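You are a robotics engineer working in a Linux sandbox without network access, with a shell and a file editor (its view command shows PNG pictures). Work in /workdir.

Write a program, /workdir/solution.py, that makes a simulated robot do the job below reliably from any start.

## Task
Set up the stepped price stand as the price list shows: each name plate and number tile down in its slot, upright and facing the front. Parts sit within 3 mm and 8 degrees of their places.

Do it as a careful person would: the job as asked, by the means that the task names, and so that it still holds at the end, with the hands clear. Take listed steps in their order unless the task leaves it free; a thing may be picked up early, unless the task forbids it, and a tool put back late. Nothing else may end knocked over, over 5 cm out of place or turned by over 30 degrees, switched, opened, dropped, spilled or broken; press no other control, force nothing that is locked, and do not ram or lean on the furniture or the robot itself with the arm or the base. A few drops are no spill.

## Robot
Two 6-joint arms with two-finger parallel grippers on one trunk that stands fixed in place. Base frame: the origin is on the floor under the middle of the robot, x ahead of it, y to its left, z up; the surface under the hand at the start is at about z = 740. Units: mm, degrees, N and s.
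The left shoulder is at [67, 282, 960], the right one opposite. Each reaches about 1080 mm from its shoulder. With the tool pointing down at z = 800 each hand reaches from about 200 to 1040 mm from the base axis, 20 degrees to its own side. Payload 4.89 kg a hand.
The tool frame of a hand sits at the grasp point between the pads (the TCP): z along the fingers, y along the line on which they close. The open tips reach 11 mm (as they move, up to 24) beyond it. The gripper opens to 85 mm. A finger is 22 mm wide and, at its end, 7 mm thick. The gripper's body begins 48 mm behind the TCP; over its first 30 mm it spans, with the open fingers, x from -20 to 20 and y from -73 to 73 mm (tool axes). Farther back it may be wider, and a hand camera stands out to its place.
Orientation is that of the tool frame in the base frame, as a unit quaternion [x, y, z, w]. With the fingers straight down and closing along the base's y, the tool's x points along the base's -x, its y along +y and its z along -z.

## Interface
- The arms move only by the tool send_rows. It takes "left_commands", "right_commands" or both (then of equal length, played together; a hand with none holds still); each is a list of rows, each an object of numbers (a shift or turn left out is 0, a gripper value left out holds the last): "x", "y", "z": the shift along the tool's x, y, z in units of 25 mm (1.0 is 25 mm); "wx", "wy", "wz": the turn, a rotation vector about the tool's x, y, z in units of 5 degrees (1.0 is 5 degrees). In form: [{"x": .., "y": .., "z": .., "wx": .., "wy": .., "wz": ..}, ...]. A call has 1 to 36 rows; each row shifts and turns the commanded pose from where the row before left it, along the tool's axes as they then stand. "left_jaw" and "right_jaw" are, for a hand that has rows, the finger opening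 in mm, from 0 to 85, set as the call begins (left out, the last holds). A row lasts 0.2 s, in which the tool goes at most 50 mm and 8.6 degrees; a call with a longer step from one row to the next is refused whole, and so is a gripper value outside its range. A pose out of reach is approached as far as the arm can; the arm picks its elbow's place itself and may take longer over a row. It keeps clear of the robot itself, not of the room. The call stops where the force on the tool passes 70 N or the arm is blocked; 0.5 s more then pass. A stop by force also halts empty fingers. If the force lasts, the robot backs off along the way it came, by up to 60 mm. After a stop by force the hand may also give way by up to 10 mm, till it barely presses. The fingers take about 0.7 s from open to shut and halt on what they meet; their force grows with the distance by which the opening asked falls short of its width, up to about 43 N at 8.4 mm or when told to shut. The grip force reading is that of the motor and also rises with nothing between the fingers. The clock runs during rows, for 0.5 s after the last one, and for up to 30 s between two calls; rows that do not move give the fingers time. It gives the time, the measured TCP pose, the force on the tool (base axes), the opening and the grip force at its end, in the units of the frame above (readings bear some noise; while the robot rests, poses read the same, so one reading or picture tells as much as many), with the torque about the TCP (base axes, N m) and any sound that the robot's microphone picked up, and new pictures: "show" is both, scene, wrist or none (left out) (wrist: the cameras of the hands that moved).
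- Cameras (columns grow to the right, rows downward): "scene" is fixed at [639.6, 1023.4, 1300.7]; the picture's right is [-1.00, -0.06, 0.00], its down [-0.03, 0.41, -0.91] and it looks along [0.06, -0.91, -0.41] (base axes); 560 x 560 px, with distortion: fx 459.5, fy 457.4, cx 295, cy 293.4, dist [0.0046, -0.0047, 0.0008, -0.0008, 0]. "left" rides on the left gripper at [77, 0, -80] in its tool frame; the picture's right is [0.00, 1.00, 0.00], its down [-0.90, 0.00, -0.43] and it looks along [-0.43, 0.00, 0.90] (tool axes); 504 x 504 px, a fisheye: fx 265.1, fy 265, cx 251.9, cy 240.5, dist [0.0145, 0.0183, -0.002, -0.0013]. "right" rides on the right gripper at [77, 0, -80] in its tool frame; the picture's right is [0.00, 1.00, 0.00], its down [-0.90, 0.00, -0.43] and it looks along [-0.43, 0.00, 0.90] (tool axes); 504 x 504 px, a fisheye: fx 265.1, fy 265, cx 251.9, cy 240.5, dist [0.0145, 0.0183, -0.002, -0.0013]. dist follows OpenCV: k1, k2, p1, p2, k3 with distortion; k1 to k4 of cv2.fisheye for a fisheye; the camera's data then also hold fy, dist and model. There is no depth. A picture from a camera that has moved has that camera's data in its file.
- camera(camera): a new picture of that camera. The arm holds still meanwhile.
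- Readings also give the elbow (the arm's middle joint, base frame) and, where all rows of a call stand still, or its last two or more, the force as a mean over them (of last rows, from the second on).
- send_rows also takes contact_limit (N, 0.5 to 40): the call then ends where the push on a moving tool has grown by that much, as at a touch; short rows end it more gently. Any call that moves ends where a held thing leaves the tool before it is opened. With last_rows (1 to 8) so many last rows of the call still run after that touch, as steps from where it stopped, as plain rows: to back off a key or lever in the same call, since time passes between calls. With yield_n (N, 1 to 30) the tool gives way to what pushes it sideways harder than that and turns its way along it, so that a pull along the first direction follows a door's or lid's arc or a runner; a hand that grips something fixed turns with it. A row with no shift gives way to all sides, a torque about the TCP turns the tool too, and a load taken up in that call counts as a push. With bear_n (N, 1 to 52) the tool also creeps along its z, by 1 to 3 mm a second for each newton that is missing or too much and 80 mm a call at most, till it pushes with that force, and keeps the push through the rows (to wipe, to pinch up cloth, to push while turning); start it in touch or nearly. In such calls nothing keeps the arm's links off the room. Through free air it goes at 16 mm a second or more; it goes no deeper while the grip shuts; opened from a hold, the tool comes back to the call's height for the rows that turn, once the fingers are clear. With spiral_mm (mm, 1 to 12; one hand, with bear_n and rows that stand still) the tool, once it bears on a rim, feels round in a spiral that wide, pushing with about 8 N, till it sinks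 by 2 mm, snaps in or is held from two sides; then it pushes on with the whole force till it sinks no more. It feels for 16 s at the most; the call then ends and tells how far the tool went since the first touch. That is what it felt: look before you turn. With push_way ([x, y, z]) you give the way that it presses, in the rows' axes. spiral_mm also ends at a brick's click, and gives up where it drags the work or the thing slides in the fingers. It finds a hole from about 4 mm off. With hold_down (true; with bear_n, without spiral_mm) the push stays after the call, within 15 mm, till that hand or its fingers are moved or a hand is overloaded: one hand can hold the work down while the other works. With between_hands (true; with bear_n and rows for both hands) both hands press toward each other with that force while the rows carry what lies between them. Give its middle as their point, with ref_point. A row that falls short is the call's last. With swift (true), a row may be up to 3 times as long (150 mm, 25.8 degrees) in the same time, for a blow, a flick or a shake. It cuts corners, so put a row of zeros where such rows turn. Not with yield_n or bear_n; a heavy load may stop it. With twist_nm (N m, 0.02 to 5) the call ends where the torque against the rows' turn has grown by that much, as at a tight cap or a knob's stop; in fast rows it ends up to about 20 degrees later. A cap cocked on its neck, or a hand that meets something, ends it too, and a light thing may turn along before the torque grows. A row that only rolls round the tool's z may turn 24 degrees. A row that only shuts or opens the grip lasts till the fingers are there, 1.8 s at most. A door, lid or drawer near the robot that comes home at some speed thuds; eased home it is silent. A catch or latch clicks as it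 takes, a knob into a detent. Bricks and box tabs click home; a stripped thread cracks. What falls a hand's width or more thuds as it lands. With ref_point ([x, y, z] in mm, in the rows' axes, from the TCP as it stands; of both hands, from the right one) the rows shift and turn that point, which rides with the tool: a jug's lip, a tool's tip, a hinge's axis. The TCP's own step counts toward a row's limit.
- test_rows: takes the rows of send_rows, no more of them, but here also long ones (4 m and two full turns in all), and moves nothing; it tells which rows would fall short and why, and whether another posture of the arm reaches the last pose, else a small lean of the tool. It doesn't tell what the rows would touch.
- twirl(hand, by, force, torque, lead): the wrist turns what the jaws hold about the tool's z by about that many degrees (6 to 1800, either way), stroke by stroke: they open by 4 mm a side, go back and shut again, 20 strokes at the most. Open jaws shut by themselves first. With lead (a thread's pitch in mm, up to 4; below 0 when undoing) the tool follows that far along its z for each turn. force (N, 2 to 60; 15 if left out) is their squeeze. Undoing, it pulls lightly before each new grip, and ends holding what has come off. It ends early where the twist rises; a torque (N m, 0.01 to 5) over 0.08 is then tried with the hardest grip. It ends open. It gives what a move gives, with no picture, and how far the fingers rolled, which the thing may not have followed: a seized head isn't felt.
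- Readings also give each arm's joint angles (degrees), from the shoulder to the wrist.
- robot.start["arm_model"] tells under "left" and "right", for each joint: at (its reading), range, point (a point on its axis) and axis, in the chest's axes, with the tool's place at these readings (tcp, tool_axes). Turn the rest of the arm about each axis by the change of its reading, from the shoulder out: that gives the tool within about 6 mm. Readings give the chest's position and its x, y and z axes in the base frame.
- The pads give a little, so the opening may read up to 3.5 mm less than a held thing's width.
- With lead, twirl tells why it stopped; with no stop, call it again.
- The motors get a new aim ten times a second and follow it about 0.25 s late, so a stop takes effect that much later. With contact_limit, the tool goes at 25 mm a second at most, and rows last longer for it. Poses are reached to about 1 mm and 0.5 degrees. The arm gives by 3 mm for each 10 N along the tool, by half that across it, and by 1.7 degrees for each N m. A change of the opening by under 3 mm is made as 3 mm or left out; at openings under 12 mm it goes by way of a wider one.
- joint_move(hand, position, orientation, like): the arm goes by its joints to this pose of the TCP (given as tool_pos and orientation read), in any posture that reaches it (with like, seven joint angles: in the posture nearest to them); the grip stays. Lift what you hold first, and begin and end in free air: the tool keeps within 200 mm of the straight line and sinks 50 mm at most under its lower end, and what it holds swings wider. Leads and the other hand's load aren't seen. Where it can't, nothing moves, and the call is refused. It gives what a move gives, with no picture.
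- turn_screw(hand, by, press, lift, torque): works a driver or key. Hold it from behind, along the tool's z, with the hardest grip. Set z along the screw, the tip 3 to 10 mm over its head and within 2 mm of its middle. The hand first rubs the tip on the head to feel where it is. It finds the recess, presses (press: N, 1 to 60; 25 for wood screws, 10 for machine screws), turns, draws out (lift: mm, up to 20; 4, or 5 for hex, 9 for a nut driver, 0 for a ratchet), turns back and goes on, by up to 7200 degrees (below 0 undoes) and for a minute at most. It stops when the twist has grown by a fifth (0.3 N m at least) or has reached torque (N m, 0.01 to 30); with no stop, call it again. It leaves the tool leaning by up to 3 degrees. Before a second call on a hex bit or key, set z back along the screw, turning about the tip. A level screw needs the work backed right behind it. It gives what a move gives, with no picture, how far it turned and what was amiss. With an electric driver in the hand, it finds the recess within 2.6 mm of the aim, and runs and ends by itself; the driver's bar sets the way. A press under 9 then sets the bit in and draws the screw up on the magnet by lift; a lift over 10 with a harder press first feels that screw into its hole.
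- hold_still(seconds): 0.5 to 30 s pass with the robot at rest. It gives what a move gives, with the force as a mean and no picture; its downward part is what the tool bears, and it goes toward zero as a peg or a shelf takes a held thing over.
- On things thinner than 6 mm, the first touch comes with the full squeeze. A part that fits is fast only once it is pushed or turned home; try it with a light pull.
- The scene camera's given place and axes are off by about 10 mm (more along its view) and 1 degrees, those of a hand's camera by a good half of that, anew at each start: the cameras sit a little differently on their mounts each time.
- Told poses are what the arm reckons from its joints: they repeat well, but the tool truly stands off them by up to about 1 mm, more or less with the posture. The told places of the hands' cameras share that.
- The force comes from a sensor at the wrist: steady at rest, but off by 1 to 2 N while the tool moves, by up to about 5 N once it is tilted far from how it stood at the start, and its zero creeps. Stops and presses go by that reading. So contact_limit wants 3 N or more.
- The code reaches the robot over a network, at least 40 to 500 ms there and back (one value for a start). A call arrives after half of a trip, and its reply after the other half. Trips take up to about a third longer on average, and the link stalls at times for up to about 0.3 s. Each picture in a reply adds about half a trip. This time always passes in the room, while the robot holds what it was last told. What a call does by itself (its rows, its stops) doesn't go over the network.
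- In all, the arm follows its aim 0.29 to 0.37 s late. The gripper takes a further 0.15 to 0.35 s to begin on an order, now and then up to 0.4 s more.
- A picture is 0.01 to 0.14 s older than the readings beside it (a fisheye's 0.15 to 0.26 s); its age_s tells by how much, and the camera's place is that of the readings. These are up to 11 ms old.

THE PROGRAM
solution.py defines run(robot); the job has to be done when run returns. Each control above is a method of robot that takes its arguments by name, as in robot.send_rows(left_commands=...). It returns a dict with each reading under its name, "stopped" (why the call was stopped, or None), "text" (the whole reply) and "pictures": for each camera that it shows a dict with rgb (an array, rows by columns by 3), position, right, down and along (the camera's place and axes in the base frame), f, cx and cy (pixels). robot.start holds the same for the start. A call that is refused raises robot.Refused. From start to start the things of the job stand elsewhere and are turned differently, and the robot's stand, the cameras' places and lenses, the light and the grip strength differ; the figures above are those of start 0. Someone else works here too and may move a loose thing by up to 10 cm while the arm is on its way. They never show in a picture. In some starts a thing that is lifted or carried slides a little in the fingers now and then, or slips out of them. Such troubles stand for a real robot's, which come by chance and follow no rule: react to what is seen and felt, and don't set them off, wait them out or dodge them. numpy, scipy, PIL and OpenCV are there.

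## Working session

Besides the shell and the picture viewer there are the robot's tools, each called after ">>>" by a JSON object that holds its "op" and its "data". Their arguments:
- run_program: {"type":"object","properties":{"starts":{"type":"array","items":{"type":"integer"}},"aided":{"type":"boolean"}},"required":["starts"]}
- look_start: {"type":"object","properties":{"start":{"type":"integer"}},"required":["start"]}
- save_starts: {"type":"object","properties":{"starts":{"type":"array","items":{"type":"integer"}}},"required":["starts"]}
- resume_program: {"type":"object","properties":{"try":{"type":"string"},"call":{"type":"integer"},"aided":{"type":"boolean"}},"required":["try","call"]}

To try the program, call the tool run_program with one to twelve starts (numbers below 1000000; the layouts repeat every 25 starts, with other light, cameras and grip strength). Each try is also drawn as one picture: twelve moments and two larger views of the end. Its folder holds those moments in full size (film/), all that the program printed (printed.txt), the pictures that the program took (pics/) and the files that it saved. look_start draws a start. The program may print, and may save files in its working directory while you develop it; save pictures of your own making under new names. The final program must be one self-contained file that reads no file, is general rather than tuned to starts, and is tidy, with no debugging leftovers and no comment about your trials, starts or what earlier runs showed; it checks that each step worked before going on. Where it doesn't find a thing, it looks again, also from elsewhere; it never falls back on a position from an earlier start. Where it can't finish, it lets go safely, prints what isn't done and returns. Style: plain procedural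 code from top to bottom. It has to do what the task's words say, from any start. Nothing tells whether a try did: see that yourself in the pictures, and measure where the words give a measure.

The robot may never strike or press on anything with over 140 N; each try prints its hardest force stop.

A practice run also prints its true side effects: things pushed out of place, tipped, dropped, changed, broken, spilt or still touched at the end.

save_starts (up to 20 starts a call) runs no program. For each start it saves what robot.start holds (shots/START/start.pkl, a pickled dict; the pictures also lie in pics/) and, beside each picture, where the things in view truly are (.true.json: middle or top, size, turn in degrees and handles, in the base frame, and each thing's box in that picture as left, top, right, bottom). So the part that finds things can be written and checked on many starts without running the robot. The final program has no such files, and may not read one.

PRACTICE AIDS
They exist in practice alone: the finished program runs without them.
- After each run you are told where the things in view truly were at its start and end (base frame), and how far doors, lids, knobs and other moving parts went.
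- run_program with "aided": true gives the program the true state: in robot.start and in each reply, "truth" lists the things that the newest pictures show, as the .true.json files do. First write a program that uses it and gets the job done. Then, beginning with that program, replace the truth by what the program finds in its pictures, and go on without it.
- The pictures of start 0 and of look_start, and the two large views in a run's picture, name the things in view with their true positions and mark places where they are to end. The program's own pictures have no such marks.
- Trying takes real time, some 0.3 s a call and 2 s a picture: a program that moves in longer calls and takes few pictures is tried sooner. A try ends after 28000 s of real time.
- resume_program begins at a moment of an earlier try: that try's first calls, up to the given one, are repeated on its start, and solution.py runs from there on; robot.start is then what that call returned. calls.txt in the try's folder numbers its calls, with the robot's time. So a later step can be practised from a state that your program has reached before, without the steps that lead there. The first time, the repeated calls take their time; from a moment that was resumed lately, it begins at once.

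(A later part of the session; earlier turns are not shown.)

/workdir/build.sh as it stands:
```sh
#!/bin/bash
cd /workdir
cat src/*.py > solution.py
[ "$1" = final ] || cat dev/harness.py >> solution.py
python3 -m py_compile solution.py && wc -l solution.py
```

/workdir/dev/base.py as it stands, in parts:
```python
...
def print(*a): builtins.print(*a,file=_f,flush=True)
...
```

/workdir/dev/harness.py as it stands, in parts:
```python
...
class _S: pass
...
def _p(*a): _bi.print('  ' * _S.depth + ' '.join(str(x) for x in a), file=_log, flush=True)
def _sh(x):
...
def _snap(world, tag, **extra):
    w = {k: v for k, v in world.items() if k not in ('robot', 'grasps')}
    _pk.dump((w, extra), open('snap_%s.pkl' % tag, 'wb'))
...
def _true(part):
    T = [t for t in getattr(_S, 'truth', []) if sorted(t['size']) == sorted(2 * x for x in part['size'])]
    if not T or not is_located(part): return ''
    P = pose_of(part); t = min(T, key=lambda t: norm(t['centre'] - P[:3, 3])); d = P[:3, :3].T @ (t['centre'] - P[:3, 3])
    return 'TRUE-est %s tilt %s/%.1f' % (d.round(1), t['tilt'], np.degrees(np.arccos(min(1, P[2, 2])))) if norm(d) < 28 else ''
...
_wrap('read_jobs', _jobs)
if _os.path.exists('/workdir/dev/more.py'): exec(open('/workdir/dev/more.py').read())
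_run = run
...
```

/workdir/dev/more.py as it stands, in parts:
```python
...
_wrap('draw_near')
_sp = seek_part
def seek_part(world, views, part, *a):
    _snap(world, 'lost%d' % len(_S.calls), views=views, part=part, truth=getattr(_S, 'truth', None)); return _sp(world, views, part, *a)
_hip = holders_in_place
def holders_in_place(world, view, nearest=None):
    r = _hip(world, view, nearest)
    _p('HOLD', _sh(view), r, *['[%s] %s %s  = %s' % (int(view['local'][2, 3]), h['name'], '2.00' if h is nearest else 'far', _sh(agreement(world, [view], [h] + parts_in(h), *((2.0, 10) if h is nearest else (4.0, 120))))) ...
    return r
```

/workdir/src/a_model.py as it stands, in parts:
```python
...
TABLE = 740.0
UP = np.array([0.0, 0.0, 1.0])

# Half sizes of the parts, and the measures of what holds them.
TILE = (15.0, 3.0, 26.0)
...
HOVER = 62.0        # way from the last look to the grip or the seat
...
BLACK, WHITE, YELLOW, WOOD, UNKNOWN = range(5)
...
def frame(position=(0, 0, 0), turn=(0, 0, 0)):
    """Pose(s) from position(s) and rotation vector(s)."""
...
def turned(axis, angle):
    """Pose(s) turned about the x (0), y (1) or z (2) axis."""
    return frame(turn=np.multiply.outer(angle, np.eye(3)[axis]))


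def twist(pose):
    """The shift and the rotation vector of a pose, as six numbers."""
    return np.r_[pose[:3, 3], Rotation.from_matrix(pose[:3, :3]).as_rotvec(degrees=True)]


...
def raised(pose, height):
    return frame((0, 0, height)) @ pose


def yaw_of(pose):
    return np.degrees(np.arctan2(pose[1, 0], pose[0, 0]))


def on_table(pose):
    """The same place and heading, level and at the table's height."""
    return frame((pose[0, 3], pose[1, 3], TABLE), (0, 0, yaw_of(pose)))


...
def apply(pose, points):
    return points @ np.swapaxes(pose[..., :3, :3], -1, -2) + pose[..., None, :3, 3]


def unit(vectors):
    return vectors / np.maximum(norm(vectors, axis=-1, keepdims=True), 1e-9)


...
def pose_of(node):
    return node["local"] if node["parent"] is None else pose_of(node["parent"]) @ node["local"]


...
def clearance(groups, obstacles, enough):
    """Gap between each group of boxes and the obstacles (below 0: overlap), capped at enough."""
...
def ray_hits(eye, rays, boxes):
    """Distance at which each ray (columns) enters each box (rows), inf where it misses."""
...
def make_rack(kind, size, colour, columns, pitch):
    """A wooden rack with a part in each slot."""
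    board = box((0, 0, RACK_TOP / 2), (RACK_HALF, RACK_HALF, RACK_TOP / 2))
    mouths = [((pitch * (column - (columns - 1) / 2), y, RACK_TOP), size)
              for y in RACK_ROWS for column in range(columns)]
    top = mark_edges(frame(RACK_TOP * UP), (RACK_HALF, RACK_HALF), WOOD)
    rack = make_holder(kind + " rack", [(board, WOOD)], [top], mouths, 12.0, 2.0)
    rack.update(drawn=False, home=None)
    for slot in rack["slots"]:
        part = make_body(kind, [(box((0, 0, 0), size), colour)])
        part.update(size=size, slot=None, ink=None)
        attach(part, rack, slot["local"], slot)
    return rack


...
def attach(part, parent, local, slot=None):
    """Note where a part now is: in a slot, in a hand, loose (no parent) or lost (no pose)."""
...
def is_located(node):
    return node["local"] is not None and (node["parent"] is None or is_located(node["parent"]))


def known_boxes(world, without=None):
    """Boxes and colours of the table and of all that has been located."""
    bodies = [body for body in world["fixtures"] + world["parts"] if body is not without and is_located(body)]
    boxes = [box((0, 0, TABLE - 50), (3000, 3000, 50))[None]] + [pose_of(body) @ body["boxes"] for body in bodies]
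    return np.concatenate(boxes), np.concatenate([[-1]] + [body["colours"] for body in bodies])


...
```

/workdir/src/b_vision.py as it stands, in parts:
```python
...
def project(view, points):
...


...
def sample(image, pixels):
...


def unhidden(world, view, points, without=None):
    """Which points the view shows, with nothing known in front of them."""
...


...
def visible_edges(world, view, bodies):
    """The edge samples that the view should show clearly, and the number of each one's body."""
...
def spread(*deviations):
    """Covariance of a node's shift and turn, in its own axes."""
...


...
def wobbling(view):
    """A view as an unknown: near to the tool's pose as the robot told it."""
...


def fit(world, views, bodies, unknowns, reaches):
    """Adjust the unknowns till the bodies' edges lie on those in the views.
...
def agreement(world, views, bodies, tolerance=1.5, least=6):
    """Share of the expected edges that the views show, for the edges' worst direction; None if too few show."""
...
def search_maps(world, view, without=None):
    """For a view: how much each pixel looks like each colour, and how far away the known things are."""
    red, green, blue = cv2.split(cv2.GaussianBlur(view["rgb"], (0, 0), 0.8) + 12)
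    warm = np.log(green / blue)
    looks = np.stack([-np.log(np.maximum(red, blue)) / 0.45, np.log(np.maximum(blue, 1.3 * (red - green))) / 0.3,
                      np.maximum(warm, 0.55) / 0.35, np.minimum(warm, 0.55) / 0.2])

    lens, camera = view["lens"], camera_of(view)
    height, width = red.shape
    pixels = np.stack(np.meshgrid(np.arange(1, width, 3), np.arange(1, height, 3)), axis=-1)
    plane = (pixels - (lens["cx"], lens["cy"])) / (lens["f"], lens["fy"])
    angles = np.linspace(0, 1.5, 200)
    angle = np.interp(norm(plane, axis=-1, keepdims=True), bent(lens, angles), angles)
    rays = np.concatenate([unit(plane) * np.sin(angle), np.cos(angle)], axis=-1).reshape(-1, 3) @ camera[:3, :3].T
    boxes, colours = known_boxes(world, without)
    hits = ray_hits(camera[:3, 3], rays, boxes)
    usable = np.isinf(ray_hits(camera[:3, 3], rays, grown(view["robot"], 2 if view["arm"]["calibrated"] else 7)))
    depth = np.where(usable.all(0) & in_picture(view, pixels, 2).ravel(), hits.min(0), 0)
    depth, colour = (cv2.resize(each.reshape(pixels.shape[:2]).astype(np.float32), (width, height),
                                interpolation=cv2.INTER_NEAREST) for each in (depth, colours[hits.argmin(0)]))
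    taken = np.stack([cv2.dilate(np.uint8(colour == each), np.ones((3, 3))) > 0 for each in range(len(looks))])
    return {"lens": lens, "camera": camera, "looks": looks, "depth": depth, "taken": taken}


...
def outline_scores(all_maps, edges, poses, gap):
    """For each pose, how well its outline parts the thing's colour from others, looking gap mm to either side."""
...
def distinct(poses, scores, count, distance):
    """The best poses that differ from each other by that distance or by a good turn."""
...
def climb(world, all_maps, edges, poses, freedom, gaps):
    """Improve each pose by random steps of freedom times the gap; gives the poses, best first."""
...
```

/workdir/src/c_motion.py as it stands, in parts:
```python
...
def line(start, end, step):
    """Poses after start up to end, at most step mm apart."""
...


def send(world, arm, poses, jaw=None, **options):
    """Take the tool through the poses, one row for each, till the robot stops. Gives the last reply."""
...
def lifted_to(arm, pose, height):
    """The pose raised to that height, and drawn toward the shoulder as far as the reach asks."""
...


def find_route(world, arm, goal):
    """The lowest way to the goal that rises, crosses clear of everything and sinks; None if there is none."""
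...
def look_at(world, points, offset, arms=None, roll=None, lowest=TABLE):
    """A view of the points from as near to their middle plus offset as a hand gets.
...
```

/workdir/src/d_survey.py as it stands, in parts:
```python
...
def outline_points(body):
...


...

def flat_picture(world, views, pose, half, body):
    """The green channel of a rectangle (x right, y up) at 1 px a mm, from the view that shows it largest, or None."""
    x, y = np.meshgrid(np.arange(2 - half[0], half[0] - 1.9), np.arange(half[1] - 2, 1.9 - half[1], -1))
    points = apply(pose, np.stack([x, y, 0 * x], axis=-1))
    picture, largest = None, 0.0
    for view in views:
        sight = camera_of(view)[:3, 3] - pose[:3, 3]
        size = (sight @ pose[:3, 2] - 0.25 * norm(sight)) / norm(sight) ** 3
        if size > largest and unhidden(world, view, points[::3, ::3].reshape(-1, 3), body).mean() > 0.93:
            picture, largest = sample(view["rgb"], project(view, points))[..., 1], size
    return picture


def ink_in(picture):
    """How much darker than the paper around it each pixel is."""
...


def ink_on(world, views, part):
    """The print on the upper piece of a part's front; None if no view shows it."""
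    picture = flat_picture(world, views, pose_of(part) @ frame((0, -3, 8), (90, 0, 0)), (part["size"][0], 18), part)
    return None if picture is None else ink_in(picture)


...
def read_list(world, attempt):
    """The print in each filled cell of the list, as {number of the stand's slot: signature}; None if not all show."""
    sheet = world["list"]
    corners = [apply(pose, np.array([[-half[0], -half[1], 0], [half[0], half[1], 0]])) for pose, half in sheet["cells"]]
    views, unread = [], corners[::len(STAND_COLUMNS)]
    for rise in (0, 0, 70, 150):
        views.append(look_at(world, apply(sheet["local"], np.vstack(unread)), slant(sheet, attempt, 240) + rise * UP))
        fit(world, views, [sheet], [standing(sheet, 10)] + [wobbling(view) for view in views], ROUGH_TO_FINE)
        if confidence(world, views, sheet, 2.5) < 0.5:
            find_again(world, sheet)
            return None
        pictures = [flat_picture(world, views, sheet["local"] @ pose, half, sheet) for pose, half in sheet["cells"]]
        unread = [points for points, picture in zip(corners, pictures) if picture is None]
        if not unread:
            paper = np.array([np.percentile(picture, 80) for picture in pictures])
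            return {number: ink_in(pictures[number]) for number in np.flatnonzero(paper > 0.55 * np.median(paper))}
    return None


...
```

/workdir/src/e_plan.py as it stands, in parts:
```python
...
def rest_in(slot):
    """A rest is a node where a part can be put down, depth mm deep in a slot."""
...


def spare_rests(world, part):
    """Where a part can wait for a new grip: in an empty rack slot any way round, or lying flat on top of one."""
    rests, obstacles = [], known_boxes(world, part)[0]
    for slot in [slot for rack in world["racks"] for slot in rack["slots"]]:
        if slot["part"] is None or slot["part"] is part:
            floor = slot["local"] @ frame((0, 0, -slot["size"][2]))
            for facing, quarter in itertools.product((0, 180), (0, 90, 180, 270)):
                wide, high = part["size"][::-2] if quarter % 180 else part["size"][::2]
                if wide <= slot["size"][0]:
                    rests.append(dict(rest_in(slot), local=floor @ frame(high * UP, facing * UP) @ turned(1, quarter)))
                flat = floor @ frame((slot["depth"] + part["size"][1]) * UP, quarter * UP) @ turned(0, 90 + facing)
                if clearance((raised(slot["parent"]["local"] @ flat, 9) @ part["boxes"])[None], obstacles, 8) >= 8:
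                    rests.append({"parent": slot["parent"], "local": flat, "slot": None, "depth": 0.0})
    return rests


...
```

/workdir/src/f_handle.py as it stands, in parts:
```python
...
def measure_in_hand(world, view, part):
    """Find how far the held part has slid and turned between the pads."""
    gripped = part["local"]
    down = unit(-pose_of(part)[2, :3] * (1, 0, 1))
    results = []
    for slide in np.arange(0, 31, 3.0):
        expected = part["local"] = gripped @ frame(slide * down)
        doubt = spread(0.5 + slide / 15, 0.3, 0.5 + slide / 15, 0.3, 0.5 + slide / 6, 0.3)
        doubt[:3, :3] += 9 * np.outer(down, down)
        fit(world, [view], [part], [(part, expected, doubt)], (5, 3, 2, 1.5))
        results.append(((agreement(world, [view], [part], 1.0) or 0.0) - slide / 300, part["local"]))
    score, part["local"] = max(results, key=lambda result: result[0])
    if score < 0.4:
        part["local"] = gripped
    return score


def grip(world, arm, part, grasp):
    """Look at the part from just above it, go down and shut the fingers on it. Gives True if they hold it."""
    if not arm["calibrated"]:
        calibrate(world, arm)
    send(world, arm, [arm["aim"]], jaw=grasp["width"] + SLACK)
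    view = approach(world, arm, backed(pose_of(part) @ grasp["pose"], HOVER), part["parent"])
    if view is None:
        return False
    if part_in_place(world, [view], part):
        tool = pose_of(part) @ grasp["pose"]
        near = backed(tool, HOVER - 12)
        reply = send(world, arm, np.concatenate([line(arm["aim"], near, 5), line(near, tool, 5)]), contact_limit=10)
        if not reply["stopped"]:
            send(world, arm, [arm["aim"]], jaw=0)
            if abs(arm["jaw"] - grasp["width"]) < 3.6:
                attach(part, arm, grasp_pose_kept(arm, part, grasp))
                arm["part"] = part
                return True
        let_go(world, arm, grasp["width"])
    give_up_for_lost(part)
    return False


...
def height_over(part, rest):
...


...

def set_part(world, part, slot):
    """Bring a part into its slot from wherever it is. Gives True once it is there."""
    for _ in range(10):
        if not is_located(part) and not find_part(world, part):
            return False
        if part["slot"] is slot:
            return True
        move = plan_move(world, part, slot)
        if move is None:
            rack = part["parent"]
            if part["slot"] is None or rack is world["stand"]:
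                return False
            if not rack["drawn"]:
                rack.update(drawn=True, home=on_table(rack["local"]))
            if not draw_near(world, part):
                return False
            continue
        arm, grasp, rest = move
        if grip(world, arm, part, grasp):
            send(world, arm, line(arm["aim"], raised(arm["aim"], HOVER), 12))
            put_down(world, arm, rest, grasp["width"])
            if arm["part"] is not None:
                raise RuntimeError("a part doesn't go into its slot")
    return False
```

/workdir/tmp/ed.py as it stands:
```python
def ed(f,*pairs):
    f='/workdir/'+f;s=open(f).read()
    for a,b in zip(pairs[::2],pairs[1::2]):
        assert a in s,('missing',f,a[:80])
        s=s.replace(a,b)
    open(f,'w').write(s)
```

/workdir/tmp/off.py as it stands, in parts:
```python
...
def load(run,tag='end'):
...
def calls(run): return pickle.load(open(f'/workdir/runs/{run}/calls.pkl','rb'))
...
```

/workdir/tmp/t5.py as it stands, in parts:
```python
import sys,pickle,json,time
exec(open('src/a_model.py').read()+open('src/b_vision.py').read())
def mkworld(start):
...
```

```bash
cd /workdir && cp -r src tmp/src_012 && cat > src/e_lost.py <<'E'
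# ---------------------------------------------------------------- finding a lost part

def rested(world, part, poses):
    """The poses raised or lowered till the part lies on what is under it."""
    points = apply(poses, 0.9 * part["edges"][::2, :3])
    corner = points.min((0, 1))[:2]
    cells = np.rint((points[..., :2] - corner) / 3).astype(int)
    x, y = 3 * np.indices(cells.max((0, 1)) + 1)
    boxes = known_boxes(world, part)[0]
    rays = np.stack([x, y, 0 * x - 1e5], axis=-1).reshape(-1, 3) / 1e5
    heights = (TABLE + 1e5 - ray_hits(np.r_[corner, TABLE + 1e5], rays, boxes).min(0)).reshape(x.shape)
    return frame(np.outer((heights[cells[..., 0], cells[..., 1]] - points[..., 2]).max(1), UP)) @ poses


def guess_part(world, views, part, centre, radius):
    """Likely poses, best first, of a part that lies, leans or stands in a slot within radius of centre."""
    random, count = world["random"], 45000
    all_maps = [search_maps(world, view) for view in views]
    tilts = np.where(np.arange(count) % 2, 90, random.uniform(0, 90, count))
    poses = (frame(centre + random.uniform(-radius, radius, (count, 3))) @ turned(2, random.uniform(0, 360, count))
             @ turned(0, tilts) @ turned(1, 90 * random.integers(0, 2, count)))
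    slots = [pose_of(rest) for rest in slot_rests(world["holders"], part)]
    poses = np.concatenate([rested(world, part, poses), np.reshape(slots, (-1, 4, 4))])
    poses = distinct(poses, outline_scores(all_maps, part["edges"][::2], poses, 3), 120, 10)
    poses = climb(world, all_maps, part["edges"], poses, (0.6, 0.6, 0.6, 2, 2, 2), (3, 3, 2.5, 2.5))[:24]
    return climb(world, all_maps, part["edges"], poses, (0.6, 0.6, 0.6, 2, 2, 2), (2.5, 2.5, 2, 2, 2, 1.5, 1.5, 1.5))


def settle(world, part):
    """Note a loose part as being in the slot, or lying on the rack or table, that its pose nearly fits."""
    pose = pose_of(part)
    for rest, flip in itertools.product(slot_rests(world["holders"], part), FLIPS):
        miss = twist(inv(pose_of(rest)) @ pose @ flip)
        if norm(miss[:3]) < 3 and abs(height_over(part, rest)) < 2 and norm(miss[3:]) < 8:
            attach(part, rest["parent"], rest["local"], rest["slot"])
            return
    tilt = np.cross(pose[:3, 1], UP) * np.sign(pose[2, 1])
    flat = rested(world, part, frame(pose[:3, 3], [np.degrees(tilt)]) @ frame(-pose[:3, 3]) @ pose)[0]
    if norm(outline_points(part) - apply(flat, part["edges"][:, :3]), axis=1).max() < 3.5:
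        part["local"] = pose = flat
    for holder in world["holders"]:
        if clearance((pose @ part["boxes"])[None], holder["local"] @ holder["boxes"], 3) < 3 < pose[2, 3] - TABLE - 15:
            attach(part, holder, inv(holder["local"]) @ pose)


def seek_part(world, views, part, centre, radius):
    """Fit a lost part to views that show it within radius of centre. Gives False if it isn't there."""
    bodies = [body for body in world["fixtures"] + world["parts"] if is_located(body)]
    fit(world, views, bodies, [wobbling(view) for view in views], (4, 3, 2, 1.5))
    results = []
    for pose in guess_part(world, views, part, centre, radius)[:10]:
        attach(part, None, pose)
        fit(world, views, [part], [(part, pose, spread(3, 3, 3, 8, 8, 8))], (4, 3, 3, 2, 2, 1.5))
        shown = sum(len(visible_edges(world, view, [part])[0]) for view in views) / len(part["edges"])
        results.append(((agreement(world, views, [part], 1.0) or 0.0) * shown / (shown + 0.3), part["local"]))
    score, part["local"] = max(results, key=lambda result: result[0])
    if score < 0.45:
        part["local"] = None
        return False
    settle(world, part)
    return True


def print_shown(world, views, part):
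    """Near 1 if the views show the part's print on its front, near -1 if they show none, 0 if it is hidden."""
    face = pose_of(part) @ frame((0, -3, 0), (90, 0, 0))
    picture, shown = flat_picture(world, views, face, part["size"][::2], part, 0.1)
    if picture is None:
        return 0.0
    known = cv2.GaussianBlur(np.pad(part["ink"], ((0, len(picture) - len(part["ink"])), (0, 0))), (0, 0), 2)
    seen = cv2.GaussianBlur(ink_in(picture) * shown, (0, 0), 2)
    return np.sum(shown * known * (2 * seen - known)) / np.sum(known ** 2)


def find_front(world, views, part):
    """Of the four poses with the same outline, take the one that best fits the print in the views."""
    choices = []
    for part["local"] in part["local"] @ FLIPS:
        choices.append((print_shown(world, views, part), part["local"]))
    second, best = sorted(choices, key=lambda choice: choice[0])[-2:]
    part.update(local=best[1], front_known=best[0] > second[0] + 0.2)


def look_around(world, place, height, aside, first_bearing):
    """Views of a place from four sides; None if one of them shows that a holder was moved."""
    points = place + np.array([(x, y, 0) for x in (-0.3, 0.3) for y in (-0.3, 0.3)]) * height
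    offsets = turned(2, first_bearing + np.arange(0, 360, 90))[:, :3, :3] @ (aside, 0, height)
    return [look_at(world, points, offset) for offset in offsets]


def find_part(world, part):
    """Look for a lost part where it was last seen, then farther and farther off. Gives False if it doesn't show."""
    last = part["last_seen"] * (1, 1, 0) + (TABLE + 30) * UP
    places = [last, last] + [holder["local"][:3, 3] + 30 * UP for holder in world["holders"]]
    for number, place in enumerate(places):
        views = look_around(world, place, 290, 120, yaw_of(world["stand"]["local"]) + 45 * number)
        if seek_part(world, views, part, place, 180):
            place = pose_of(part)[:3, 3]
            views += look_around(world, place, 170, 130, yaw_of(world["stand"]["local"]) + 45 * (number + 1))
            attach(part, None, None)
            if seek_part(world, views, part, place, 30):
                find_front(world, views, part)
                return True
    return False


E
python3 - <<'E'
exec(open('/workdir/tmp/ed.py').read())
ed('src/e_plan.py','''def spare_rests(world, part):
    """Where a part can wait for a new grip: in an empty rack slot any way round, or lying flat on top of one."""
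    rests, obstacles = [], known_boxes(world, part)[0]
    for slot in [slot for rack in world["racks"] for slot in rack["slots"]]:
        if slot["part"] is None or slot["part"] is part:
            floor = slot["local"] @ frame((0, 0, -slot["size"][2]))
            for facing, quarter in itertools.product((0, 180), (0, 90, 180, 270)):
                wide, high = part["size"][::-2] if quarter % 180 else part["size"][::2]
                if wide <= slot["size"][0]:
                    rests.append(dict(rest_in(slot), local=floor @ frame(high * UP, facing * UP) @ turned(1, quarter)))
                flat = floor @ frame((slot["depth"] + part["size"][1]) * UP, quarter * UP) @ turned(0, 90 + facing)
                if clearance((raised(slot["parent"]["local"] @ flat, 9) @ part["boxes"])[None], obstacles, 8) >= 8:
                    rests.append({"parent": slot["parent"], "local": flat, "slot": None, "depth": 0.0})
    return rests
''','''def free_slots(holders, part):
    return [slot for holder in holders for slot in holder["slots"] if slot["part"] is None or slot["part"] is part]


def slot_rests(holders, part):
    """All the ways in which a part can stand in the holders' empty slots."""
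    rests = []
    for slot, facing, quarter in itertools.product(free_slots(holders, part), (0, 180), (0, 90, 180, 270)):
        wide, high = part["size"][::-2] if quarter % 180 else part["size"][::2]
        if wide <= slot["size"][0]:
            local = slot["local"] @ frame((high - slot["size"][2]) * UP, facing * UP) @ turned(1, quarter)
            rests.append(dict(rest_in(slot), local=local))
    return rests


def spare_rests(world, part):
    """Where a part can wait for a new grip: in an empty rack slot any way round, or lying flat on top of one."""
    rests, obstacles = slot_rests(world["racks"], part), known_boxes(world, part)[0]
    for slot, tilt, heading in itertools.product(free_slots(world["racks"], part), (90, 270), (0, 90, 180, 270)):
        height = slot["depth"] + part["size"][1] - slot["size"][2]
        flat = slot["local"] @ frame(height * UP, heading * UP) @ turned(0, tilt)
        if clearance((raised(slot["parent"]["local"] @ flat, 9) @ part["boxes"])[None], obstacles, 8) >= 8:
            rests.append({"parent": slot["parent"], "local": flat, "slot": None, "depth": 0.0})
    return rests
''')
ed('src/d_survey.py','''def flat_picture(world, views, pose, half, body):
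    """The green channel of a rectangle (x right, y up) at 1 px a mm, from the view that shows it largest, or None."""
''','''def flat_picture(world, views, pose, half, body, least=0.93):
    """The green channel of a rectangle (x right, y up) at 1 px a mm, and which of its pixels aren't hidden.

    It comes from the view that shows it largest, and is None if no view shows the least share of it.
    """
''','''    picture, largest = None, 0.0
''','''    result, largest = (None, None), 0.0
''','''        size = (sight @ pose[:3, 2] - 0.25 * norm(sight)) / norm(sight) ** 3
        if size > largest and unhidden(world, view, points[::3, ::3].reshape(-1, 3), body).mean() > 0.93:
            picture, largest = sample(view["rgb"], project(view, points))[..., 1], size
    return picture
''','''        shown = unhidden(world, view, points.reshape(-1, 3), body).reshape(x.shape)
        size = shown.mean() * (sight @ pose[:3, 2] - 0.25 * norm(sight)) / norm(sight) ** 3
        if size > largest and shown.mean() > least:
            result, largest = (sample(view["rgb"], project(view, points))[..., 1], shown), size
    return result
''','''    picture = flat_picture(world, views, pose_of(part) @ frame((0, -3, 8), (90, 0, 0)), (part["size"][0], 18), part)
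''','''    picture, _ = flat_picture(world, views, pose_of(part) @ frame((0, -3, 8), (90, 0, 0)), (part["size"][0], 18), part)
''','''pose, half, sheet) for pose''','''pose, half, sheet)[0] for pose''')
ed('src/a_model.py','''part.update(size=size, slot=None, ink=None)''','''part.update(size=size, slot=None, ink=None, front_known=True, last_seen=None)''',
'''UP = np.array([0.0, 0.0, 1.0])
''','''UP = np.array([0.0, 0.0, 1.0])
FLIPS = np.array([np.diag([x, y, x * y, 1.0]) for x in (1, -1) for y in (1, -1)])   # turns that keep a box's outline
''')
ed('src/b_vision.py','''    return {"lens": lens, "camera"''','''    taken[[WHITE, YELLOW]] |= colour == UNKNOWN
    return {"lens": lens, "camera"''')
E
cat > tmp/t20.py <<'E'
exec(open('tmp/off.py').read())
ims=[]
for run,tag in (('012_start3','lost350'),('012_start51','lost147'),('012_start3','lost368')):
    w,x=load(run,tag);p=x['part'];V=x['views'];t=time.time()
    r=seek_part(w,V,p,p['last_seen'],180)
    print(run,tag,r,time.time()-t)
    if r:
        find_front(w,V,p);L=p['local']
        print(twist(pose_of(p)),agreement(w,V,[p],1.0),p['front_known'],p['slot'] is not None,p['parent'] and p['parent']['name'],[round(print_shown(w,V,p),2) for p['local'] in L@FLIPS]);p['local']=L
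E
python3 tmp/t20.py
```

```text
012_start3 lost350 True 1.8298263549804688
[ 538.79 -213.31  761.37  -51.42   91.73  -91.73] 0.8198051948051948 True False tile rack [np.float32(0.96), 0.0, np.float32(-0.42), 0.0]
012_start51 lost147 True 1.8573360443115234
[511.81  77.02 771.71   0.22   0.13 -87.41] 0.6603313840155945 True True tile rack [np.float32(-0.18), np.float32(-0.76), np.float32(-0.39), np.float32(-1.0)]
012_start3 lost368 False 1.8221571445465088
```

```bash
cd /workdir && python3 - <<'E'
exec(open('/workdir/tmp/ed.py').read())
ed('src/e_lost.py','''    return np.sum(shown * known''','''    seen *= known.max() / max(seen.max(), 0.4 * known.max())
    return np.sum(shown * known''',
'''    """Views of a place from four sides; None if one of them shows that a holder was moved."""
''','''    """Views of a place from four sides; the bearing counts from the stand's right."""
''','''    offsets = turned(2, first_bearing + np.arange(0, 360, 90))[:, :3, :3] @ (aside, 0, height)
    return [look_at(world, points, offset) for offset in offsets]
''','''    sides = on_table(world["stand"]["local"]) @ turned(2, first_bearing + np.arange(0, 360, 90))
    return [look_at(world, points, offset) for offset in sides[:, :3, :3] @ (aside, 0, height)]
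''','''yaw_of(world["stand"]["local"]) + 45 * number''','45 * number','''yaw_of(world["stand"]["local"]) + 45 * (number + 1)''','45 * (number + 1)',
'count = world["random"], 45000','count = world["random"], 100000')
ed('src/f_handle.py','''    gripped = part["local"]
    down = unit(-pose_of(part)[2, :3] * (1, 0, 1))
''','''    gripped = part["local"]
    axes = block_diag(gripped[:3, :3], gripped[:3, :3])
    down = unit(-part["parent"]["local"][2, :3] * (1, 0, 1))
''','''gripped @ frame(slide * down)''','''frame(slide * down) @ gripped''',
'''[(part, expected, doubt)]''','''[(part, expected, axes.T @ doubt @ axes)]''',
'''        reply = send(world, arm, np.concatenate([line(arm["aim"], near, 5), line(near, tool, 5)]), contact_limit=10)
        if not reply["stopped"]:
''','''        send(world, arm, np.concatenate([line(arm["aim"], near, 5), line(near, tool, 5)]), contact_limit=10)
        if norm(arm["local"][:3, 3] - tool[:3, 3]) < 4:
''',
'''        if part["slot"] is slot:
            return True
''','''        if not part["front_known"] and part["slot"] is not None:
            find_front(world, look_around(world, pose_of(part)[:3, 3], 170, 130, 0), part)
        if is_set(part, slot):
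            return True
''','''def set_part(''','''def is_set(part, slot):
    return part["slot"] is slot and norm(twist(inv(slot["local"]) @ part["local"])) < 20


def set_part(''')
ed('dev/more.py','''_sp = seek_part
def seek_part(world, views, part, *a):
    _snap(world, 'lost%d' % len(_S.calls), views=views, part=part, truth=getattr(_S, 'truth', None)); return _sp(world, views, part, *a)
''','''_sp = seek_part
def seek_part(world, views, part, *a):
    _snap(world, 'lost%d' % len(_S.calls), views=views, part=part, args=a, truth=sum([_S.calls[v['n']][2].get('truth') or [] for v in views], []))
    r = _sp(world, views, part, *a)
    _p('SEEK', len(_S.calls), r, *([_sh(pose_of(part)), _sh(agreement(world, views, [part], 1.0)), 'slot' if part['slot'] else '', _sh(part['parent']), _true(part)] if r else []))
    return r
_ff = find_front
def find_front(world, views, part):
    _ff(world, views, part); L = part['local']
    _p('FRONT', part['front_known'], _sh([print_shown(world, views, part) for part['local'] in L @ FLIPS])); part['local'] = L
if _os.path.exists('/workdir/dev/inject.py'): exec(open('/workdir/dev/inject.py').read())
''')
E
cat > dev/inject_drop.py <<'E'
# practice only: let go of a carried part on purpose to exercise the recovery
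_rng = np.random.default_rng(int(_tm.time() * 1000) % 100000)
_pd = put_down
_S.dropped = set()
def put_down(world, arm, rest, width):
    part = arm['part']
    if part is not None and part['label'] not in _S.dropped:
        _S.dropped.add(part['label'])
        if _rng.random() < _CHANCE:
            goal = lifted_to(arm, raised(pose_of(rest) @ inv(part['local']), HOVER), TABLE + 230)
            route = find_route(world, arm, goal)
            if route is not None:
                k = int(_rng.integers(1, 8)) if _rng.random() < _NEAR else int(_rng.integers(1, len(route)))
                wob = frame(_rng.normal(size=3) * (2, 2, 0), _rng.normal(size=3) * 2)
                send(world, arm, route[:k] @ wob) if k > 1 else send(world, arm, [arm['aim'] @ wob])
                _p('INJECT', part['label'], k, len(route), _sh(arm['local']))
                send(world, arm, [arm['aim']], jaw=12); send(world, arm, [arm['aim']], jaw=0)
    return _pd(world, arm, rest, width)
E
(echo "_CHANCE=.25;_NEAR=1.0"; cat dev/inject_drop.py) > dev/inject.py; ./build.sh; python3 tmp/t20.py
```

```text
1560 solution.py
012_start3 lost350 True 2.7616326808929443
[ 538.87 -213.17  761.37  -51.3    91.85  -91.85] 0.8198051948051948 True False tile rack [np.float32(1.01), 0.0, np.float32(-0.4), 0.0]
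012_start51 lost147 True 2.7862331867218018
[340.6  -83.58 736.42  73.96 -67.52 -72.89] 0.8055555555555555 False False None [0.0, np.float32(-1.0), 0.0, np.float32(-1.0)]
012_start3 lost368 False 2.8194210529327393
```

>>> {"op": "run_program", "data": {"starts": [1,3,4,0], "aided": true}}

```text
start 1: the program ran to its end; ended at 354 s after 121 calls; force stops 0; side effects: none; picture: runs/013_start1/film.png
truly, at the start (base frame, mm): stepped price stand middle [572.0, 506.0, 809.0], turned -82.0 degrees; kilo name plate middle [402.0, 758.0, 772.0], turned -87.0 degrees; number six tile middle [590.0, 293.0, 772.0], turned -87.0 degrees; number four tile middle [505.0, 183.0, 772.0], turned -87.0 degrees; number nine tile middle [598.0, 134.0, 772.0], turned -87.0 degrees; number zero tile middle [411.0, 285.0, 772.0], turned -87.0 degrees; takeaway name plate middle [574.0, 903.0, 772.0], turned -87.0 degrees; number one tile middle [418.0, 126.0, 772.0], turned -87.0 degrees; number nine tile middle [600.0, 81.0, 772.0], turned -87.0 degrees; number five tile middle [508.0, 130.0, 772.0], turned -87.0 degrees; number zero tile middle [413.0, 232.0, 772.0], turned -87.0 degrees; burger name plate middle [492.0, 764.0, 772.0], turned -87.0 degrees; number one tile middle [420.0, 73.0, 772.0], turned -87.0 degrees; number three tile middle [503.0, 236.0, 772.0], turned -87.0 degrees; number eight tile middle [595.0, 187.0, 772.0], turned -87.0 degrees; number zero tile middle [415.0, 179.0, 772.0], turned -87.0 degrees
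truly, at the end (base frame, mm): stepped price stand middle [572.0, 506.0, 809.0], turned -82.0 degrees; kilo name plate middle [402.0, 758.0, 772.0], turned -87.0 degrees; number six tile middle [590.0, 293.0, 772.0], turned -87.0 degrees; number four tile middle [505.0, 183.0, 772.0], turned -87.0 degrees; number nine tile middle [598.0, 134.0, 772.0], turned -87.0 degrees; number zero tile middle [411.0, 285.0, 772.0], turned -87.0 degrees; takeaway name plate middle [611.0, 909.0, 761.0], turned -82.0 degrees; number one tile middle [418.0, 126.0, 772.0], turned -87.0 degrees; number nine tile middle [600.0, 81.0, 772.0], turned -87.0 degrees; number five tile middle [508.0, 130.0, 772.0], turned -87.0 degrees; number zero tile middle [413.0, 232.0, 772.0], turned -87.0 degrees; burger name plate middle [529.0, 586.0, 810.0], turned -82.0 degrees; number one tile middle [420.0, 73.0, 772.0], turned -87.0 degrees; number three tile middle [503.0, 236.0, 772.0], turned -87.0 degrees; number eight tile middle [595.0, 187.0, 772.0], turned -87.0 degrees; number zero tile middle [415.0, 179.0, 772.0], turned -87.0 degrees
EXC , 0, height)]
            ~~~~~~~^^^^^^^^^^^^^^^^^^^^^^^
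  File "solution.py", line 1479, in g
    try: r = f(*a, **k)
             ~^^^^^^^^^
  File "solution.py", line 792, in look_at
    raise RuntimeError("no hand gets to a place to look from")
RuntimeError: no hand gets to a place to look from

start 3: the program ran to its end; ended at 1461 s after 567 calls; force stops 0; side effects: none; picture: runs/013_start3/film.png
truly, at the start (base frame, mm): stepped price stand middle [800.0, -29.0, 809.0], turned -131.0 degrees; kilo name plate middle [862.0, 279.0, 772.0], turned -124.0 degrees; number six tile middle [658.0, -178.0, 772.0], turned -130.0 degrees; number four tile middle [521.0, -202.0, 772.0], turned -130.0 degrees; number nine tile middle [556.0, -300.0, 772.0], turned -130.0 degrees; number zero tile middle [520.0, -62.0, 772.0], turned -130.0 degrees; takeaway name plate middle [1086.0, 288.0, 772.0], turned -124.0 degrees; number one tile middle [418.0, -184.0, 772.0], turned -130.0 degrees; number nine tile middle [522.0, -341.0, 772.0], turned -130.0 degrees; number five tile middle [487.0, -242.0, 772.0], turned -130.0 degrees; number zero tile middle [486.0, -103.0, 772.0], turned -130.0 degrees; burger name plate middle [936.0, 229.0, 772.0], turned -124.0 degrees; number one tile middle [384.0, -225.0, 772.0], turned -130.0 degrees; number three tile middle [555.0, -161.0, 772.0], turned -130.0 degrees; number eight tile middle [590.0, -259.0, 772.0], turned -130.0 degrees; number zero tile middle [452.0, -144.0, 772.0], turned -130.0 degrees
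truly, at the end (base frame, mm): stepped price stand middle [800.0, -29.0, 809.0], turned -131.0 degrees; kilo name plate middle [899.0, -3.0, 874.0], turned -131.0 degrees; number six tile middle [840.0, -71.0, 874.0], turned -131.0 degrees; number four tile middle [817.0, -98.0, 874.0], turned -131.0 degrees; number nine tile middle [785.0, -134.0, 874.0], turned -130.0 degrees; number zero tile middle [762.0, -161.0, 874.0], turned -131.0 degrees; takeaway name plate middle [865.0, 27.0, 842.0], turned -131.0 degrees; number one tile middle [806.0, -41.0, 842.0], turned -130.0 degrees; number nine tile middle [782.0, -69.0, 842.0], turned -131.0 degrees; number five tile middle [751.0, -105.0, 842.0], turned -130.0 degrees; number zero tile middle [694.0, -102.0, 810.0], turned -131.0 degrees; burger name plate middle [831.0, 57.0, 810.0], turned -131.0 degrees; number one tile middle [772.0, -12.0, 810.0], turned -131.0 degrees; number three tile middle [748.0, -39.0, 810.0], turned -131.0 degrees; number eight tile middle [717.0, -75.0, 810.0], turned -131.0 degrees; number zero tile middle [727.0, -132.0, 842.0], turned -131.0 degrees

start 4: the program ran to its end; ended at 1612 s after 542 calls; force stops 0; side effects: none; picture: runs/013_start4/film.png
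truly, at the start (base frame, mm): stepped price stand middle [491.0, 567.0, 809.0], turned 9.0 degrees; kilo name plate middle [326.0, 821.0, 772.0], turned -94.0 degrees; number six tile middle [536.0, 344.0, 772.0], turned -83.0 degrees; number four tile middle [461.0, 227.0, 772.0], turned -83.0 degrees; number nine tile middle [557.0, 186.0, 772.0], turned -83.0 degrees; number zero tile middle [358.0, 321.0, 772.0], turned -83.0 degrees; takeaway name plate middle [514.0, 943.0, 772.0], turned -94.0 degrees; number one tile middle [378.0, 163.0, 772.0], turned -83.0 degrees; number nine tile middle [564.0, 134.0, 772.0], turned -83.0 degrees; number five tile middle [467.0, 175.0, 772.0], turned -83.0 degrees; number zero tile middle [364.0, 268.0, 772.0], turned -83.0 degrees; burger name plate middle [415.0, 815.0, 772.0], turned -94.0 degrees; number one tile middle [385.0, 110.0, 772.0], turned -83.0 degrees; number three tile middle [454.0, 280.0, 772.0], turned -83.0 degrees; number eight tile middle [550.0, 239.0, 772.0], turned -83.0 degrees; number zero tile middle [371.0, 215.0, 772.0], turned -83.0 degrees
truly, at the end (base frame, mm): stepped price stand middle [491.0, 567.0, 809.0], turned 9.0 degrees; kilo name plate middle [398.0, 610.0, 874.0], turned 9.0 degrees; number six tile middle [487.0, 625.0, 874.0], turned 9.0 degrees; number four tile middle [522.0, 630.0, 874.0], turned 9.0 degrees; number nine tile middle [570.0, 638.0, 874.0], turned 9.0 degrees; number zero tile middle [620.0, 554.0, 810.0], turned 9.0 degrees; takeaway name plate middle [404.0, 566.0, 842.0], turned 9.0 degrees; number one tile middle [500.0, 536.0, 810.0], turned 9.0 degrees; number nine tile middle [530.0, 586.0, 842.0], turned 9.0 degrees; number five tile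 middle [626.0, 511.0, 778.0], turned 9.0 degrees; number zero tile middle [612.0, 599.0, 842.0], turned 9.0 degrees; burger name plate middle [411.0, 522.0, 810.0], turned 9.0 degrees; number one tile middle [493.0, 580.0, 842.0], turned 9.0 degrees; number three tile middle [537.0, 542.0, 810.0], turned 9.0 degrees; number eight tile middle [584.0, 548.0, 810.0], turned 9.0 degrees; number zero tile middle [605.0, 644.0, 874.0], turned 9.0 degrees

start 0: the program ran to its end; ended at 2400 s after 858 calls; force stops 0; side effects: none; picture: runs/013_start0/film.png
truly, at the start (base frame, mm): stepped price stand middle [739.0, 109.0, 809.0], turned -136.0 degrees; kilo name plate middle [842.0, 347.0, 772.0], turned -133.0 degrees; number six tile middle [657.0, -108.0, 772.0], turned -131.0 degrees; number four tile middle [520.0, -128.0, 772.0], turned -131.0 degrees; number nine tile middle [553.0, -227.0, 772.0], turned -131.0 degrees; number zero tile middle [522.0, 11.0, 772.0], turned -131.0 degrees; takeaway name plate middle [1065.0, 324.0, 772.0], turned -133.0 degrees; number one tile middle [417.0, -109.0, 772.0], turned -131.0 degrees; number nine tile middle [518.0, -267.0, 772.0], turned -131.0 degrees; number five tile middle [485.0, -168.0, 772.0], turned -131.0 degrees; number zero tile middle [487.0, -29.0, 772.0], turned -131.0 degrees; burger name plate middle [908.0, 286.0, 772.0], turned -133.0 degrees; number one tile middle [382.0, -148.0, 772.0], turned -131.0 degrees; number three tile middle [555.0, -88.0, 772.0], turned -131.0 degrees; number eight tile middle [587.0, -188.0, 772.0], turned -131.0 degrees; number zero tile middle [452.0, -69.0, 772.0], turned -131.0 degrees
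truly, at the end (base frame, mm): stepped price stand middle [739.0, 109.0, 809.0], turned -136.0 degrees; kilo name plate middle [840.0, 126.0, 874.0], turned -137.0 degrees; number six tile middle [775.0, 63.0, 874.0], turned -136.0 degrees; number four tile middle [749.0, 38.0, 874.0], turned -136.0 degrees; number nine tile middle [714.0, 6.0, 874.0], turned -136.0 degrees; number zero tile middle [657.0, 13.0, 842.0], turned -136.0 degrees; takeaway name plate middle [810.0, 159.0, 842.0], turned -136.0 degrees; number one tile middle [744.0, 96.0, 842.0], turned -136.0 degrees; number nine tile middle [717.0, 71.0, 842.0], turned -136.0 degrees; number five tile middle [683.0, 38.0, 842.0], turned -136.0 degrees; number zero tile middle [626.0, 45.0, 810.0], turned -136.0 degrees; burger name plate middle [777.0, 191.0, 810.0], turned -136.0 degrees; number one tile middle [712.0, 129.0, 810.0], turned -136.0 degrees; number three tile middle [686.0, 104.0, 810.0], turned -136.0 degrees; number eight tile middle [652.0, 70.0, 810.0], turned -136.0 degrees; number zero tile middle [451.0, -67.0, 772.0], turned -131.0 degrees
```

```bash
cd /workdir; cat > tmp/rec.py <<'E'
import sys,re,glob
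# print the recoveries (set_part blocks with a loss)
for d in sorted(sum([glob.glob('/workdir/runs/'+a) for a in sys.argv[1:]],[])):
    s=open(d+'/log.txt').read();print('==',d.split('/')[-1])
    for blk in s.split('> set_part')[1:]:
        if 'find_part' not in blk and 'set_part = True' in blk: continue
        o=[blk.split()[0]]
        for l in blk.split('\n'):
            l=l.strip()
            if l.startswith('INJECT'): o.append('INJ')
            elif l.startswith('SEEK'):
                m=re.match(r'SEEK (\d+) (\w+)(?: \[(.*?)\] (\S+) (.*))?',l)
                o.append(f'S{m[1]}:no' if m[2]=='False' else f"S{m[1]}:{m[4]} z{float(m[3].split()[2]):.0f} "+re.sub(r'\s+',' ',m[5].replace('TRUE-est','').replace(' rack','R').replace('tilt','')))
            elif l.startswith('FRONT'): o.append('F'+l[6]+l[l.index('['):])
            elif l.startswith('< plan_move'):
                m=re.search(r'= \[(\w+),grasp\((\S+) .*?rest\((.*?) \[(.*?)\]',l)
                o.append('\n    NOPLAN' if not m else f"\n    {m[1][0]}{float(m[2]):.0f}>{m[3]}{[int(float(x)) for x in m[4].split()[3:]]}")
            elif l.startswith('< grip'): o.append('g'+re.search(r'= (\w)',l)[1]+re.search(r'lean (\d+)',l)[1])
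            elif l.startswith('< put_down'): o.append('p'+re.search(r'= (\w)',l)[1])
            elif l.startswith('! call'): o.append('!'+l.split()[2]+('sp' if 'SPIRAL' in l else 'drop' if 'held thing' in l else ''))
            elif l.startswith('< part_in_place') and '= False' in l: o.append('GONE'+re.search(r'view(\d+)',l)[1])
            elif l.startswith('INHAND'):
                m=re.match(r'INHAND view(\d+) (\S+) \[(.*?)\](?: TRUE-est \[(.*?)\] tilt (\S+))?',l);tw=[float(x) for x in m[3].split()];tr=[float(x) for x in (m[4] or '0').split()]
                if float(m[2])<.6 or max(map(abs,tw))>2.5 or max(map(abs,tr))>2: o.append(f'H{m[1]}:{m[2]}{tw}{tr}{m[5]}')
            elif re.match(r'< (set_part|draw_near|nudge|put_aside)',l): o.append(l.split()[1]+'='+re.search(r'= (\w+)',l)[1])
            elif 'Error' in l: o.append(l[:70])
            if l.startswith('< set_part'): break
        print(' '.join(o))
E
python3 tmp/rec.py '013_*'
```

```text
== 013_start0
7#11 
    l6>stand[0, 0, 0] gT0 INJ !109 pF S120:0.93 z774  tileR S129:0.86 z774  tileR FT[0.90,-0.92,-0.55,-1.00] 
    l6>stand[0, 0, 0] gT21 pT set_part=True
3#6 
    l6>stand[0, 0, 0] gT0 INJ pF S209:0.77 z761  tileR [-0.1 0.2 0.3] 90/90.0 S217:0.67 z761  tileR [-0.2 0.2 -0.3] 90/90.0 FT[1.01,0.00,-0.27,0.00] 
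    l30>tile rack[-69, -69, 69] gT1 pT 
    l30>tile rack[-69, -69, 69] gF1 S247:0.88 z761  tileR [-0. 0.3 0.3] 90/90.0 S255:0.62 z761  tileR [-0.2 0.3 0.4] 90/90.0 FT[1.03,0.00,-0.20,0.00] 
    l30>tile rack[-69, -69, 69] gT1 H262:0.43[0.2, -0.0, 0.2, -0.1, 0.1, -0.0][0.0, -0.3, 0.7]91/90.0 pT 
    l30>plate rack[0, 0, 0] gF6 
    l30>tile rack[0, 0, 180] gT44 pT 
    l6>stand[0, 0, 0] gT0 pT set_part=True
1#3 
    l6>stand[0, 0, 0] gT0 INJ !338 pF S349:0.82 z761  tileR [-0.1 0. -0.4] 90/90.0 S357:0.64 z761  tileR [-0.2 0. -0.6] 90/90.0 FF[0.00,-1.00,0.00,-0.96] 
    l30>tile rack[69, -69, -69] gT0 H374:0.27[0.0, 0.0, 0.0, -0.0, -0.0, 0.0][0.1, -0.7, -1.2]90/90.0 pT 
    l30>plate rack[0, 0, 180] gF1 
    r30>tile rack[0, 0, 0] gT45 pT FT[0.99,-0.65,0.05,-1.00] 
    r6>stand[0, 0, 0] gT0 pT set_part=True
9#13 
    r6>stand[0, 0, 0] gT1 INJ !522 pF S533:0.78 z761  tileR [-0.2 -0.4 -0.2] 90/90.0 S541:0.80 z761  tileR [-0.3 -0.4 -0.1] 90/90.0 FF[0.00,-1.00,0.00,-1.00] 
    r30>tile rack[90, 0, 0] gT0 pT 
    r30>tile rack[69, 69, 69] gF5 
    r30>tile rack[90, 0, 0] gF1 S587:0.83 z762  tileR [ 0.3 -0.9 0.4] 90/90.0 S595:0.62 z762  tileR [ 0. -0.9 0.3] 90/90.0 FF[0.00,-1.00,0.00,-1.00] 
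    r30>tile rack[0, 0, 0] gF3 
    r30>tile rack[0, 0, 0] gT44 pT FT[0.55,-1.00,-0.29,-0.65] 
    r30>tile rack[69, 69, 69] gT45 pT 
    l30>plate rack[0, 0, 180] gT45 pT 
    l6>stand[0, 0, 0] gT0 pT set_part=True
0#2 
    l6>stand[0, 0, 0] GONE686 gF0 S696:0.12 z772 slot tileR [ 0.3 -2.2 -0.5] 6/0.1 S704:0.05 z772 slot tileR [ 0.3 -2.2 -0.5] 6/0.1 FT[0.16,-0.71,-0.06,-1.00] 
    l6>stand[0, 0, 0] GONE706 gF0 S716:0.12 z772 slot tileR [ 0.3 -2.4 -0.4] 6/0.0 S724:0.05 z772 slot tileR [ 0.3 -2.4 -0.4] 6/0.0 FF[0.10,-0.73,-0.08,-1.00] FT[0.49,-0.72,0.02,-1.00] 
    l6>stand[0, 0, 0] gF1 
    l6>stand[0, 0, 0] GONE740 gF0 S750:0.09 z773 slot tileR [ 0. -2. -0.6] 6/0.1 S758:0.03 z773 slot tileR [ 0. -2. -0.6] 6/0.1 FT[0.18,-0.70,-0.04,-1.00] 
    l6>stand[0, 0, 0] GONE760 gF0 S770:0.07 z772 slot tileR [ 0.2 -2.1 -0.4] 6/0.1 S778:0.03 z772 slot tileR [ 0.2 -2.1 -0.4] 6/0.1 FF[0.07,-0.74,-0.08,-1.00] FT[0.53,-0.74,-0.02,-1.00] 
    l6>stand[0, 0, 0] GONE788 gF0 S798:0.06 z772 slot tileR [ 0.3 -2. -0.5] 6/0.0 S806:0.03 z772 slot tileR [ 0.3 -2. -0.5] 6/0.0 FF[0.06,-0.73,-0.09,-1.00] FT[0.55,-0.71,-0.03,-1.00] 
    l6>stand[0, 0, 0] gF3 
    l6>stand[0, 0, 0] GONE822 gF0 S832:0.07 z772 slot tileR [ 0.1 -2.2 -0.3] 6/0.1 S840:0.03 z772 slot tileR [ 0.1 -2.2 -0.3] 6/0.1 FF[0.14,-0.72,-0.06,-1.00] FT[0.57,-0.72,-0.03,-1.00] 
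    l6>stand[0, 0, 0] gF2 
    l6>stand[0, 0, 0] GONE856 gF0 set_part=False
== 013_start1
MARMITEX#19 
    l6>stand[0, 0, 0] gT0 INJ !101 pF S112:no S120:0.60 z760  plateR [-1.6 0.5 0.4] 90/90.0 raise RuntimeError("no hand gets to a place to look from") RuntimeError: no hand gets to a place to look from
== 013_start3
MARMITEX#19 
    NOPLAN gT0 draw_near=True 
    l6>stand[0, 0, 0] gT15 INJ !90 pF S101:0.86 z784  plateR [2.3 0.2 0.3] 0/0.3 S109:0.88 z784  plateR [2.5 0.3 0.2] 0/0.3 FT[0.94,0.37,-0.86,-0.86] 
    l6>stand[0, 0, 0] gT15 pT set_part=True
0#1 
    l6>stand[0, 0, 0] gT0 INJ !269 pF S280:0.64 z761  tileR [-1.3 0.2 -0.8] 90/90.0 S288:0.82 z761  tileR [0.7 0.2 0.9] 90/90.0 FT[1.00,0.00,-0.35,0.00] 
    l30>tile rack[-69, -69, 69] gT0 H305:0.49[-0.1, -0.8, -0.5, -0.0, -0.1, 0.0][0.0, -0.1, 0.9]90/90.1 pT 
    l30>tile rack[0, -127, 127] gF8 
    l30>tile rack[-90, 0, 0] !324drop gF0 S336:0.74 z761  tileR [-0.4 -0.4 0.5] 90/89.4 S344:0.71 z761  tileR [-0.2 0.4 0.4] 90/90.0 FT[1.03,0.00,-0.36,0.00] 
    l30>tile rack[-69, -69, 69] gT0 pT 
    l30>tile rack[-69, -69, 69] gT0 !368drop pF S378:0.78 z761  tileR [-0.6 0.4 0.4] 90/90.0 S386:0.68 z761  tileR [-0.5 0.4 0.1] 90/90.0 FT[1.03,0.00,-0.35,0.00] 
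    l30>tile rack[-69, -69, 69] gT0 H401:0.31[0.0, -0.0, -0.0, 0.0, 0.0, 0.0][0.0, 2.0, 0.2]89/90.1 pT 
    l30>plate rack[0, 0, 0] gT45 pT 
    l6>stand[0, 0, 0] gT0 pT set_part=True
== 013_start4
5#8 
    l6>stand[0, 0, 0] gT0 INJ !134 pF S145:0.60 z762  tileR [-0.6 -1.6 -0.3] 90/96.3 S153:no S161:0.79 z763  tileR [-0.2 -2.3 -0.3] 90/97.0 S169:0.68 z761  tileR [-0.2 0.3 -0.3] 90/90.0 FF[0.00,-1.00,0.00,-1.00] 
    l30>tile rack[69, 69, 69] gT1 pT 
    l30>tile rack[69, 69, 69] gF0 S199:0.76 z761  tileR [ 0.6 0.3 -0.1] 90/90.0 S207:0.59 z761  tileR [ 0.5 0.3 -0.2] 90/90.0 FF[0.00,-1.00,0.00,-1.00] 
    l30>plate rack[0, 0, 0] gT44 H217:0.86[-0.1, -0.4, -1.6, -2.9, -0.1, 0.0][-0.0, -0.0, 1.7]177/2.7 pT FT[0.65,-1.00,-0.44,-0.72] 
    l30>tile rack[69, 69, 69] gT45 pT 
    l30>plate rack[0, 0, 0] gT44 pT 
    l6>stand[0, 0, 0] gT0 pT set_part=True
3#6 
    l6>stand[0, 0, 0] gT0 INJ !297 pF S308:no S316:0.79 z784  tileR [ 0.2 -0.3 -0.1] 0/0.1 S324:0.83 z784  tileR [-0.1 0.2 0.1] 0/0.2 FT[1.06,-0.93,-0.18,-1.00] 
    l6>stand[0, 0, 0] gT0 pT set_part=True
1#4 
    l6>stand[0, 0, 0] gT0 INJ !375 pF S386:0.93 z770  tileR [-0.5 0.5 -0.5] 64/115.1 S394:0.94 z770  tileR [-0.4 -0.6 0.6] 64/63.6 FT[0.99,-0.92,-0.15,-0.97] 
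    l6>stand[0, 0, 0] gT18 H401:0.00[0.0, 0.0, 0.0, 0.0, -0.0, -0.0][-1.0, 0.6, -0.1]2/0.1 pT set_part=True
0#1 
    l6>stand[0, 0, 0] gT0 INJ !441 pF S452:0.93 z784  tileR [ 0.2 -0.1 -0.2] 0/0.7 S460:0.85 z784  tileR [ 0. -0.2 -0.2] 0/0.4 FT[1.00,-0.94,-0.36,-1.00] 
    l6>stand[0, 0, 0] gT1 H471:0.78[-0.2, 0.2, -7.2, -0.0, -0.8, -0.1][-0.2, -0.2, 7.2]0/1.2 !472 H476:0.77[0.1, -0.1, 2.0, -0.0, -0.1, 0.0][0.0, -0.6, 5.2]1/0.2 !477 H481:0.92[-0.5, 0.0, -24.6, 0.3, -0.3, -0.0][0.0]None !482 !483sp H485:0.22[0.0, 0.0, 0.0, 0.0, -0.0, -0.0][0.0]None pT set_part=True
```

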